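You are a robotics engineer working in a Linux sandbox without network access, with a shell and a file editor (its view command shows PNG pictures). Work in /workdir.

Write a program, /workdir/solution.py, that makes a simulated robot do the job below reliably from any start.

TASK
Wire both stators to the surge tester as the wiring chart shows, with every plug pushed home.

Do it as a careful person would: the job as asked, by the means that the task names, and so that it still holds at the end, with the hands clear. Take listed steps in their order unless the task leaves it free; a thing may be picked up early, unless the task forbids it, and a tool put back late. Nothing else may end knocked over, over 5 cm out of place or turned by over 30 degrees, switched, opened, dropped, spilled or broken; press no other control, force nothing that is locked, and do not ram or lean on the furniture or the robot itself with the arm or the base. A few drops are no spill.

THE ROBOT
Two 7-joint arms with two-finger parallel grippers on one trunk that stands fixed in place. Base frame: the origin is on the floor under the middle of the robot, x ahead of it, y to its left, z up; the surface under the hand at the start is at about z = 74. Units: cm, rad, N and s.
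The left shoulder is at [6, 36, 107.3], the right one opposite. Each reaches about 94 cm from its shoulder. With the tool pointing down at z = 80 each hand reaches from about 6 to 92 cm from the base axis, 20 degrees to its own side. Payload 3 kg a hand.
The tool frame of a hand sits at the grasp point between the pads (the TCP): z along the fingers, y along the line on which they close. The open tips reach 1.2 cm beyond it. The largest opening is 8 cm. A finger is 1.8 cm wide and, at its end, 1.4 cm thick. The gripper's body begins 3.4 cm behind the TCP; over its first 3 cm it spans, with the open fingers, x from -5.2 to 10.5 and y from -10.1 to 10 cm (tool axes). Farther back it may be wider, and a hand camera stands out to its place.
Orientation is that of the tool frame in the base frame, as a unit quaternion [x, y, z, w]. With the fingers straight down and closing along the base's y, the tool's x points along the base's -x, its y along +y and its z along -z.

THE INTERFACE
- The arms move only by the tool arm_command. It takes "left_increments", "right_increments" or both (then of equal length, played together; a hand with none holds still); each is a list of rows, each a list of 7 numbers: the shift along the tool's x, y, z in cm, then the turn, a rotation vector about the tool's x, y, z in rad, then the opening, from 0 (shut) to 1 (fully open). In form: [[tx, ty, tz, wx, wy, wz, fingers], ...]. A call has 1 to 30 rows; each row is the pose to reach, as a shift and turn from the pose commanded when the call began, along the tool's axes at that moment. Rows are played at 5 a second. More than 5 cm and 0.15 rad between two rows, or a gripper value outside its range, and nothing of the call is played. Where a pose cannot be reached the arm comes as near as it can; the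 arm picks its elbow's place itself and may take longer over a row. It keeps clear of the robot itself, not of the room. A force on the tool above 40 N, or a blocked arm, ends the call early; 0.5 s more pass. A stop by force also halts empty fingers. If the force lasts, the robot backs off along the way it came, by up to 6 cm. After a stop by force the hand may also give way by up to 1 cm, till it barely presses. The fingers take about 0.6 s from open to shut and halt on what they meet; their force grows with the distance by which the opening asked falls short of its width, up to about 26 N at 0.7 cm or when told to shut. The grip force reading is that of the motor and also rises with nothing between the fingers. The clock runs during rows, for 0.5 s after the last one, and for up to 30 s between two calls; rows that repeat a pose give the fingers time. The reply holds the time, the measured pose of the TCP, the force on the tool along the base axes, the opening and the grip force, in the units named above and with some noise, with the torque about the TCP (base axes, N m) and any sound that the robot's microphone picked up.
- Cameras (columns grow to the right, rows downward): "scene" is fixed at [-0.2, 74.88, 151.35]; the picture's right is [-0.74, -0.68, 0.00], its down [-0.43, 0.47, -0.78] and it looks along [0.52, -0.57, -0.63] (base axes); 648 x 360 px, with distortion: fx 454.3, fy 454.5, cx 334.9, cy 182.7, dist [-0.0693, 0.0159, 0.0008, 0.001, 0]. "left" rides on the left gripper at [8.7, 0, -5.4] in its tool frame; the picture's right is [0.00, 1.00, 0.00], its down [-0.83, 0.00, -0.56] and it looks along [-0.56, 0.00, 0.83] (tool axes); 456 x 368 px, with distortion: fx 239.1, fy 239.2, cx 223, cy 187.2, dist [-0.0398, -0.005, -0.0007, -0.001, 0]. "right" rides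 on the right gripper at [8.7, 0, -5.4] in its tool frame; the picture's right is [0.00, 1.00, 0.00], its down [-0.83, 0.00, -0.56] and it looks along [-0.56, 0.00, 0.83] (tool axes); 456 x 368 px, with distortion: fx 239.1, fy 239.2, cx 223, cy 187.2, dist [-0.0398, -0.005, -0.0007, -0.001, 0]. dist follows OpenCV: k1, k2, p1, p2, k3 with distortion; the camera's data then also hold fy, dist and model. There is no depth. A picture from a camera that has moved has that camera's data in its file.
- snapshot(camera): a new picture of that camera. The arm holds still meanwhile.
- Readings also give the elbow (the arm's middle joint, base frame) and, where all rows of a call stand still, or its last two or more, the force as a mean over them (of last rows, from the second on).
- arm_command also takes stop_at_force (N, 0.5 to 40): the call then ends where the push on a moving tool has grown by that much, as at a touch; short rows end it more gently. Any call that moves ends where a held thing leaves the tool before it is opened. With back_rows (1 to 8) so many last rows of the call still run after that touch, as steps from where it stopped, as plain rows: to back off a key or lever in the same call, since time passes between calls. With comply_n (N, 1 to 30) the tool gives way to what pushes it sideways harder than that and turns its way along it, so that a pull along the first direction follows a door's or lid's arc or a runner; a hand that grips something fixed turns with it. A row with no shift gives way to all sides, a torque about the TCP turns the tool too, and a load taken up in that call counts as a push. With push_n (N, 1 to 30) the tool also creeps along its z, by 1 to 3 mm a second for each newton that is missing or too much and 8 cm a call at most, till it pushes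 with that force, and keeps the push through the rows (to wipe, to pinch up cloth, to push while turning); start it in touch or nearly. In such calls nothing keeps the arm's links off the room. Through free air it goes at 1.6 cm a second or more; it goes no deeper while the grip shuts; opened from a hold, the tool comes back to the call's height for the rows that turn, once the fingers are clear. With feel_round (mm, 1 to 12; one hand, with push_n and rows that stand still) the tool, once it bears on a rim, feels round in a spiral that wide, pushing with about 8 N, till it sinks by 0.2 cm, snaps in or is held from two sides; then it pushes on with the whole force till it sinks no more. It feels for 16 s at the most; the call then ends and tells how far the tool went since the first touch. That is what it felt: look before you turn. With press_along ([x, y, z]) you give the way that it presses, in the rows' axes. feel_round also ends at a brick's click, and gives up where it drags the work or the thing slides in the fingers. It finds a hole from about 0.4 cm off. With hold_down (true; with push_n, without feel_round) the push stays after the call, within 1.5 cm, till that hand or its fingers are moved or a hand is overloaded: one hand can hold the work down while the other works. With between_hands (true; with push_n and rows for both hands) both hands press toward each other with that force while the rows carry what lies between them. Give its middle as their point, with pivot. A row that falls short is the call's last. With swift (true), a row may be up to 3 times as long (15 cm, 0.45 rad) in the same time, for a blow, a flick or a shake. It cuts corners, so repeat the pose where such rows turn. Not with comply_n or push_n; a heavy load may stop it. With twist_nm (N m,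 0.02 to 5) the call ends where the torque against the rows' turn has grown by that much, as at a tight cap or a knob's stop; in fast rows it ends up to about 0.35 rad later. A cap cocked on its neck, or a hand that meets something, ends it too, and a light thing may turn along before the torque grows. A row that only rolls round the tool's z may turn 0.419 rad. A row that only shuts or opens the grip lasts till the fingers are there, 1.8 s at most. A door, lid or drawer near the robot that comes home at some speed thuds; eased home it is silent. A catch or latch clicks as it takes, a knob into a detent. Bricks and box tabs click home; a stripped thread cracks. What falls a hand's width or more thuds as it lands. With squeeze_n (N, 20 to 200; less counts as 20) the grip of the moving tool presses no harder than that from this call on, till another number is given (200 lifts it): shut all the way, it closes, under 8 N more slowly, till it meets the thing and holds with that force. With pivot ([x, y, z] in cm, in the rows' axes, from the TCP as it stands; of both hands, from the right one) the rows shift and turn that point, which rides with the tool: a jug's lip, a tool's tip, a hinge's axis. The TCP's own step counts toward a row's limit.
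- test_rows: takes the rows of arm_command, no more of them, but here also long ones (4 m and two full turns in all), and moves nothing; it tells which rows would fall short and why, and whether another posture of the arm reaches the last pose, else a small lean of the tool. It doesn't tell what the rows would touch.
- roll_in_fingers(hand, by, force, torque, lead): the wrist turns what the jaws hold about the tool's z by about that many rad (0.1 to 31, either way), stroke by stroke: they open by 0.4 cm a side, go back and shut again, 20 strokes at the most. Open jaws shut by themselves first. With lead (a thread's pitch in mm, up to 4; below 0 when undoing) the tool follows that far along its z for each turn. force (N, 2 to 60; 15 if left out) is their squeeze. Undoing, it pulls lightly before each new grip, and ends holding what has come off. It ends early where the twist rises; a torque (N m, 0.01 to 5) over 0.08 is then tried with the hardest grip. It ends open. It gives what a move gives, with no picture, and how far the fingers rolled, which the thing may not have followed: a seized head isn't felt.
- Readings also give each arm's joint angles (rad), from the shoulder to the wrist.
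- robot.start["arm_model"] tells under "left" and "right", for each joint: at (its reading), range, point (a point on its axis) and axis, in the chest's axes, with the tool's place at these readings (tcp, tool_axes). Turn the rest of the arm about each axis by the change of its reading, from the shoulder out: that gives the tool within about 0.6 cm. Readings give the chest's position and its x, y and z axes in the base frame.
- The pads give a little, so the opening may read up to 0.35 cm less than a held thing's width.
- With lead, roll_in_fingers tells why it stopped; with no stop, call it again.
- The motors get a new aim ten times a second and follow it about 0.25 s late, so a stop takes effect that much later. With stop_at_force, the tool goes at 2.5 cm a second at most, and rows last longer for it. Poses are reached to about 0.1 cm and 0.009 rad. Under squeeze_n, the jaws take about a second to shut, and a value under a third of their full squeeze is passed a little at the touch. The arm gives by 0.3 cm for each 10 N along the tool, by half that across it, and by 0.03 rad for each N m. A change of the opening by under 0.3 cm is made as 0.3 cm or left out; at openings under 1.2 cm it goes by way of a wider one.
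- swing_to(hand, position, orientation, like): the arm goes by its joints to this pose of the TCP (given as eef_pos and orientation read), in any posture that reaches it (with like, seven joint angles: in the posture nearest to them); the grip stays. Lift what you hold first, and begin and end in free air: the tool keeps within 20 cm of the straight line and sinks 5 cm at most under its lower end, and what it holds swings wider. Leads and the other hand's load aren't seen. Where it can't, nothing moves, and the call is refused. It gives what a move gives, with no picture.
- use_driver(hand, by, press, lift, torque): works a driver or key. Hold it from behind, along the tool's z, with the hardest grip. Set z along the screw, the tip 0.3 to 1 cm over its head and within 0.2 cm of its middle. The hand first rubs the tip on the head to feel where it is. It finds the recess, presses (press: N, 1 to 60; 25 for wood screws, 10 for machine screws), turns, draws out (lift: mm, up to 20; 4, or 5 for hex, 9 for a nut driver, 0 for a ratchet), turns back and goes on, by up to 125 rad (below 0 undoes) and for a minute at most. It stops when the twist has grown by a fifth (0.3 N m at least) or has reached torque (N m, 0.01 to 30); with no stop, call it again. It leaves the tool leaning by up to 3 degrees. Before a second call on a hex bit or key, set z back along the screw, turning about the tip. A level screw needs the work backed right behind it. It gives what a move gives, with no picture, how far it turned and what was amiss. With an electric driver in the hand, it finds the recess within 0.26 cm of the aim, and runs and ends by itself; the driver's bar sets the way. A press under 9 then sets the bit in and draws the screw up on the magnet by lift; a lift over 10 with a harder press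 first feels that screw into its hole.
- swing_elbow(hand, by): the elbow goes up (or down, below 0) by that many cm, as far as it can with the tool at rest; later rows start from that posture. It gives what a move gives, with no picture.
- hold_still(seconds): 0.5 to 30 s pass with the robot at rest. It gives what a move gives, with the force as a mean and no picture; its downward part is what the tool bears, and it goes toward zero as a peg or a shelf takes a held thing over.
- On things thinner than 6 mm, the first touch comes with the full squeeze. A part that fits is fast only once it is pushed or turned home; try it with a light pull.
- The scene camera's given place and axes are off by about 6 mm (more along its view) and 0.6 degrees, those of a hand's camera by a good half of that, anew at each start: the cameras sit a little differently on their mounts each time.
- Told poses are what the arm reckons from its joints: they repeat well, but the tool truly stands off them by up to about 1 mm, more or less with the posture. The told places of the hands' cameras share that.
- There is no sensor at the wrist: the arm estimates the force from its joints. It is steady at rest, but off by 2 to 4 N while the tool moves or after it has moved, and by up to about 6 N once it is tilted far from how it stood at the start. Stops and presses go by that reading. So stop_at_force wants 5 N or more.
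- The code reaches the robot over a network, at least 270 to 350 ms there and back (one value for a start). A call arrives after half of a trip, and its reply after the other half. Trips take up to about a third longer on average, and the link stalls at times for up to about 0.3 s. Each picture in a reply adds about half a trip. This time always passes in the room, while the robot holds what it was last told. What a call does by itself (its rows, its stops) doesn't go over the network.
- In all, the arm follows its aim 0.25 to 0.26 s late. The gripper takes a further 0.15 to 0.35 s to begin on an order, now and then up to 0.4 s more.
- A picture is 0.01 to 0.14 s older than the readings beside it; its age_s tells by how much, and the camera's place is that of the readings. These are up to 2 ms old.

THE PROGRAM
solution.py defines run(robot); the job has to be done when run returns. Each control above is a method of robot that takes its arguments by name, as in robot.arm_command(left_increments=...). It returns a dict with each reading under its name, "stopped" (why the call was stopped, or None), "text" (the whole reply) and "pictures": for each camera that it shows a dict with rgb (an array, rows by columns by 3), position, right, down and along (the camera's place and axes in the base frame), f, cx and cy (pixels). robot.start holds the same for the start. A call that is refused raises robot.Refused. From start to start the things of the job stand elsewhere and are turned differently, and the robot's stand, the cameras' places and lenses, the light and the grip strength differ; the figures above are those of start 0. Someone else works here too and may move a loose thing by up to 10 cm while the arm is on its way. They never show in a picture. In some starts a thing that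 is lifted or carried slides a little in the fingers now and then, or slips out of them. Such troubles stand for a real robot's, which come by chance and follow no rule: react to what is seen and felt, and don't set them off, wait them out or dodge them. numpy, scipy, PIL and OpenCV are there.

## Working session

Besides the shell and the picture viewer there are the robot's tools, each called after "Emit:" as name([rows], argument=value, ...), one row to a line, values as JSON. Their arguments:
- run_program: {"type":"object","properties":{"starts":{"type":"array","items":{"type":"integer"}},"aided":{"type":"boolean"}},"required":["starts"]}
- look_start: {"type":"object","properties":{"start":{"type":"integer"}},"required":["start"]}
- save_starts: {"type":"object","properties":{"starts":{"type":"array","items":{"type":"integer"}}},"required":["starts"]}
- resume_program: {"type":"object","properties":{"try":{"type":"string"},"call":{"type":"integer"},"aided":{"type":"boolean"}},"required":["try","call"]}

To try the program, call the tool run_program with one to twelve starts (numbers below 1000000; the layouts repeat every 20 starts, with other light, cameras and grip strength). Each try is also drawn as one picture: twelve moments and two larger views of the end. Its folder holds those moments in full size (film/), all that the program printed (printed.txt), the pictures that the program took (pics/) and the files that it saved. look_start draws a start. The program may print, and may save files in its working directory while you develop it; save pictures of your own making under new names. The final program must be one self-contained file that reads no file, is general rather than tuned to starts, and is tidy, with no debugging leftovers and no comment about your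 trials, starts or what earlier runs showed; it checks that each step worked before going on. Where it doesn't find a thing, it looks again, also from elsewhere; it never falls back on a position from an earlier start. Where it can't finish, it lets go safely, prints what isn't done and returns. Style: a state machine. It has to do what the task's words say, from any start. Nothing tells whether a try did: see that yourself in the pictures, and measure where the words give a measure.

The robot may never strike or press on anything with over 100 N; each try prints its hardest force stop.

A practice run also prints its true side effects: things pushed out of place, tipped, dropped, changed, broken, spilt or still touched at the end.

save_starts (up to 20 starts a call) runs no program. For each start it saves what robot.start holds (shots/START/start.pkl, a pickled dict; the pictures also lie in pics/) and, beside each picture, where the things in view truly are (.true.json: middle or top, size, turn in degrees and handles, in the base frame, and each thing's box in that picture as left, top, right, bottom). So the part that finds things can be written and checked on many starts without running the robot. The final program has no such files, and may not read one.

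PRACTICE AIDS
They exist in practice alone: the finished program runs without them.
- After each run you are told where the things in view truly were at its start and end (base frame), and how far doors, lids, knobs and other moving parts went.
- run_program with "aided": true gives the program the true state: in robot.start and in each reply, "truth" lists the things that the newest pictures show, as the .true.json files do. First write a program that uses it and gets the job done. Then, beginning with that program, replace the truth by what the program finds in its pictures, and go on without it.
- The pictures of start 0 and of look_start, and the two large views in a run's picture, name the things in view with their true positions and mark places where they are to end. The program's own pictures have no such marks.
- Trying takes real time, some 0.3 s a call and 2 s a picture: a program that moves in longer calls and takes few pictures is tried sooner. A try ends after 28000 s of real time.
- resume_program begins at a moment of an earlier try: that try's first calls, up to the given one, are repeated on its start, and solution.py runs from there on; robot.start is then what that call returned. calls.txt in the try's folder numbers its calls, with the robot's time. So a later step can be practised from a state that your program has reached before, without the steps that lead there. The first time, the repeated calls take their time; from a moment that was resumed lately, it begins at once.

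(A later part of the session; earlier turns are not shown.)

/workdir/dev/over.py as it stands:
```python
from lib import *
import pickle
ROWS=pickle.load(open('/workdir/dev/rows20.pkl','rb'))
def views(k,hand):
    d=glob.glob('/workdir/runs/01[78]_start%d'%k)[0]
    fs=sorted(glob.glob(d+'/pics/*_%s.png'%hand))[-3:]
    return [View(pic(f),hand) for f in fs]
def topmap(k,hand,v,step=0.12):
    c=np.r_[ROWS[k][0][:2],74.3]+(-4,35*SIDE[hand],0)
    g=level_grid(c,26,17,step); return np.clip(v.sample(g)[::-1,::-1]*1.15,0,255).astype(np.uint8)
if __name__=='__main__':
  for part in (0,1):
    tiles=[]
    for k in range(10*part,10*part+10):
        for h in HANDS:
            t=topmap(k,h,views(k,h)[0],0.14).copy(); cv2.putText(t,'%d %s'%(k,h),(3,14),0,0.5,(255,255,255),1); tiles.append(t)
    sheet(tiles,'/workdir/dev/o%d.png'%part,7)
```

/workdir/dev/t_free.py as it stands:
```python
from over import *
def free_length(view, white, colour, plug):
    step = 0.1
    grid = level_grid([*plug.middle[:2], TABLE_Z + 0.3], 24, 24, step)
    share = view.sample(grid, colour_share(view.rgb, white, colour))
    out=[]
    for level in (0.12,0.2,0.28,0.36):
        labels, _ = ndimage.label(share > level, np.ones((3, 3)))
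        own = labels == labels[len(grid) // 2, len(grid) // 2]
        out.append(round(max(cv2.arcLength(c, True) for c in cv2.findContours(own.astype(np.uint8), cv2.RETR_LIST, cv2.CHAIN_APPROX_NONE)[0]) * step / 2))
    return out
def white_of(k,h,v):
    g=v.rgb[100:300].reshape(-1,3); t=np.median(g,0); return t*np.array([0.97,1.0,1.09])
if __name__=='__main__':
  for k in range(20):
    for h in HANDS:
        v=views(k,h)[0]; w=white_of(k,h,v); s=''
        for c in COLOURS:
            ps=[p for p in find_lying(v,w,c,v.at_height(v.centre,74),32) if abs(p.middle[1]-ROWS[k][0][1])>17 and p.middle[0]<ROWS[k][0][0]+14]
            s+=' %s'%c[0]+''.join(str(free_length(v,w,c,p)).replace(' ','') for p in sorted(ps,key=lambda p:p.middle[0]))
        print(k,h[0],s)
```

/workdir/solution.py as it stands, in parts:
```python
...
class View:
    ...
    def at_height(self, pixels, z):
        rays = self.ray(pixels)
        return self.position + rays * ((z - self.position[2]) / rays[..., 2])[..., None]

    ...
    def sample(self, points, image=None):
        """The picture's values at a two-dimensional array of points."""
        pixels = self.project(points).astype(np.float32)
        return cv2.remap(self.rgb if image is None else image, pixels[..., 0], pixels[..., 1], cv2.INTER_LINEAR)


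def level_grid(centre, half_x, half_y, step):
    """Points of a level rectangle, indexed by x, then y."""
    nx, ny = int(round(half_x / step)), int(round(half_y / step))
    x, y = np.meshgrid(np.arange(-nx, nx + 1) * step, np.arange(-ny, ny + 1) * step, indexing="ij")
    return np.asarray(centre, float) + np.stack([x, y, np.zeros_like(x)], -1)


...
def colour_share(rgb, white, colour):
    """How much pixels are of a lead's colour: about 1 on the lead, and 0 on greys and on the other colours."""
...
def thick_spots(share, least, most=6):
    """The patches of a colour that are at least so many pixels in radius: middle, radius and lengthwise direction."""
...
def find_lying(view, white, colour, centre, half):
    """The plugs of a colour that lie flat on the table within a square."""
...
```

```bash
cd /workdir/runs; for d in 019_start* 017_start*; do echo $d $(stat -c %y $d/solution.py | cut -c12-19) $(stat -c %y $d/pics/000_left.png | cut -c12-19) $(stat -c %y $d/calls.txt | cut -c12-19) $(stat -c %y $d/film.png | cut -c12-19); done | sort -k3; for d in 016_*; do echo $d $(stat -c %y $d/pics/000_left.png | cut -c12-19) $(stat -c %y $d/film.png | cut -c12-19) $(tail -1 $d/calls.txt); done; cd ../dev; python3 - <<'E'
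from over import *
from t_free import white_of
for k,h,c in ((10,'left','red'),(17,'left','red'),(19,'left','green'),(12,'left','green')):
    for v in views(k,h)[:2]:
        w=white_of(k,h,views(k,h)[0]); share=colour_share(v.rgb,w,c); cen=v.at_height(v.centre,74)
        g=level_grid([cen[0],cen[1],74.6],32,32,0.1)
        print(k,[(np.round(g[0,0,:2]+0.1*p[::-1],1).tolist(),round(float(r)*0.1,2)) for p,r,l in thick_spots(v.sample(g,share),3.6,14) if (g[0,0,1]+0.1*p[0])>ROWS[k][0][1]+17][:5])
        print('   ',[(p.middle.round(1).tolist(),round(p.support,2)) for p in find_lying(v,w,c,cen,32)])
E
```

```text
017_start0 06:32:15 00:00:00 00:00:00 00:00:00
017_start1 06:32:12 00:00:00 00:00:00 00:00:00
017_start10 06:33:09 00:00:00 00:00:00 00:00:00
017_start11 06:33:08 00:00:00 00:00:00 00:00:00
017_start2 06:32:14 00:00:00 00:00:00 00:00:00
017_start3 06:33:08 00:00:00 00:00:00 00:00:00
017_start4 06:32:43 00:00:00 00:00:00 00:00:00
017_start5 06:33:08 00:00:00 00:00:00 00:00:00
017_start6 06:32:41 00:00:00 00:00:00 00:00:00
017_start7 06:32:44 00:00:00 00:00:00 00:00:00
017_start8 06:32:43 00:00:00 00:00:00 00:00:00
017_start9 06:32:16 00:00:00 00:00:00 00:00:00
019_start0 06:38:48 00:00:00 00:00:00 00:00:00
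019_start10 06:39:18 00:00:00 00:00:00 00:00:00
019_start11 06:38:48 00:00:00 00:00:00 00:00:00
019_start14 06:38:50 00:00:00 00:00:00 00:00:00
019_start15 06:38:17 00:00:00 00:00:00 00:00:00
019_start19 06:39:19 00:00:00 00:00:00 00:00:00
019_start2 06:38:16 00:00:00 00:00:00 00:00:00
019_start4 06:38:18 00:00:00 00:00:00 00:00:00
019_start5 06:39:16 00:00:00 00:00:00 00:00:00
019_start7 06:39:18 00:00:00 00:00:00 00:00:00
019_start8 06:38:46 00:00:00 00:00:00 00:00:00
019_start9 06:38:15 00:00:00 00:00:00 00:00:00
016_start0 00:00:00 00:00:00 657 1255.8 s arm_command
016_start4 00:00:00 00:00:00 677 1398.7 s arm_command
016_start5 00:00:00 00:00:00 695 1340.0 s arm_command
016_start9 00:00:00 00:00:00 780 1541.2 s arm_command
10 [([34.5, 29.6], 0.94)]
    []
10 [([35.5, 29.6], 0.7), ([33.6, 29.7], 0.66)]
    [([35.6, 29.5, 74.6], np.float64(0.97)), ([33.5, 29.7, 74.6], np.float64(0.91))]
17 [([46.1, 16.2], 0.8), ([50.9, 17.2], 0.72), ([47.6, 27.0], 0.5), ([47.1, 29.3], 0.44)]
    [([46.2, 16.2, 74.6], np.float64(0.97)), ([51.1, 17.1, 74.6], np.float64(0.96)), ([46.8, 30.9, 74.6], np.float64(0.58))]
17 [([46.1, 16.3], 0.7), ([50.9, 17.2], 0.66), ([47.1, 30.2], 0.5), ([47.5, 27.4], 0.5)]
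    [([46.1, 16.2, 74.6], np.float64(0.97)), ([51.0, 17.1, 74.6], np.float64(0.97))]
19 [([63.5, 18.7], 0.7), ([60.0, 19.4], 0.66), ([82.6, 31.6], 0.56), ([84.1, 43.6], 0.54), ([79.1, 33.1], 0.5)]
    [([63.5, 18.5, 74.7], np.float64(0.71)), ([60.0, 19.3, 74.7], np.float64(0.89)), ([79.4, 39.3, 74.6], np.float64(0.56))]
19 [([63.6, 18.6], 0.76), ([60.1, 19.4], 0.7), ([63.1, 21.1], 0.4)]
    [([63.5, 18.5, 74.8], np.float64(0.79)), ([60.1, 19.3, 74.7], np.float64(0.91))]
12 [([62.6, 21.8], 0.7), ([64.8, 22.5], 0.7), ([81.6, 35.3], 0.54), ([81.9, 48.0], 0.5), ([63.8, 26.6], 0.5)]
    [([62.5, 21.6, 74.7], np.float64(0.86)), ([64.8, 22.4, 74.7], np.float64(0.85))]
12 [([62.8, 21.7], 0.8), ([65.1, 22.4], 0.76), ([63.9, 26.3], 0.6), ([64.0, 28.5], 0.5), ([63.2, 24.4], 0.4)]
    [([62.6, 21.6, 74.8], np.float64(0.86)), ([65.0, 22.3, 74.7], np.float64(0.61))]
```

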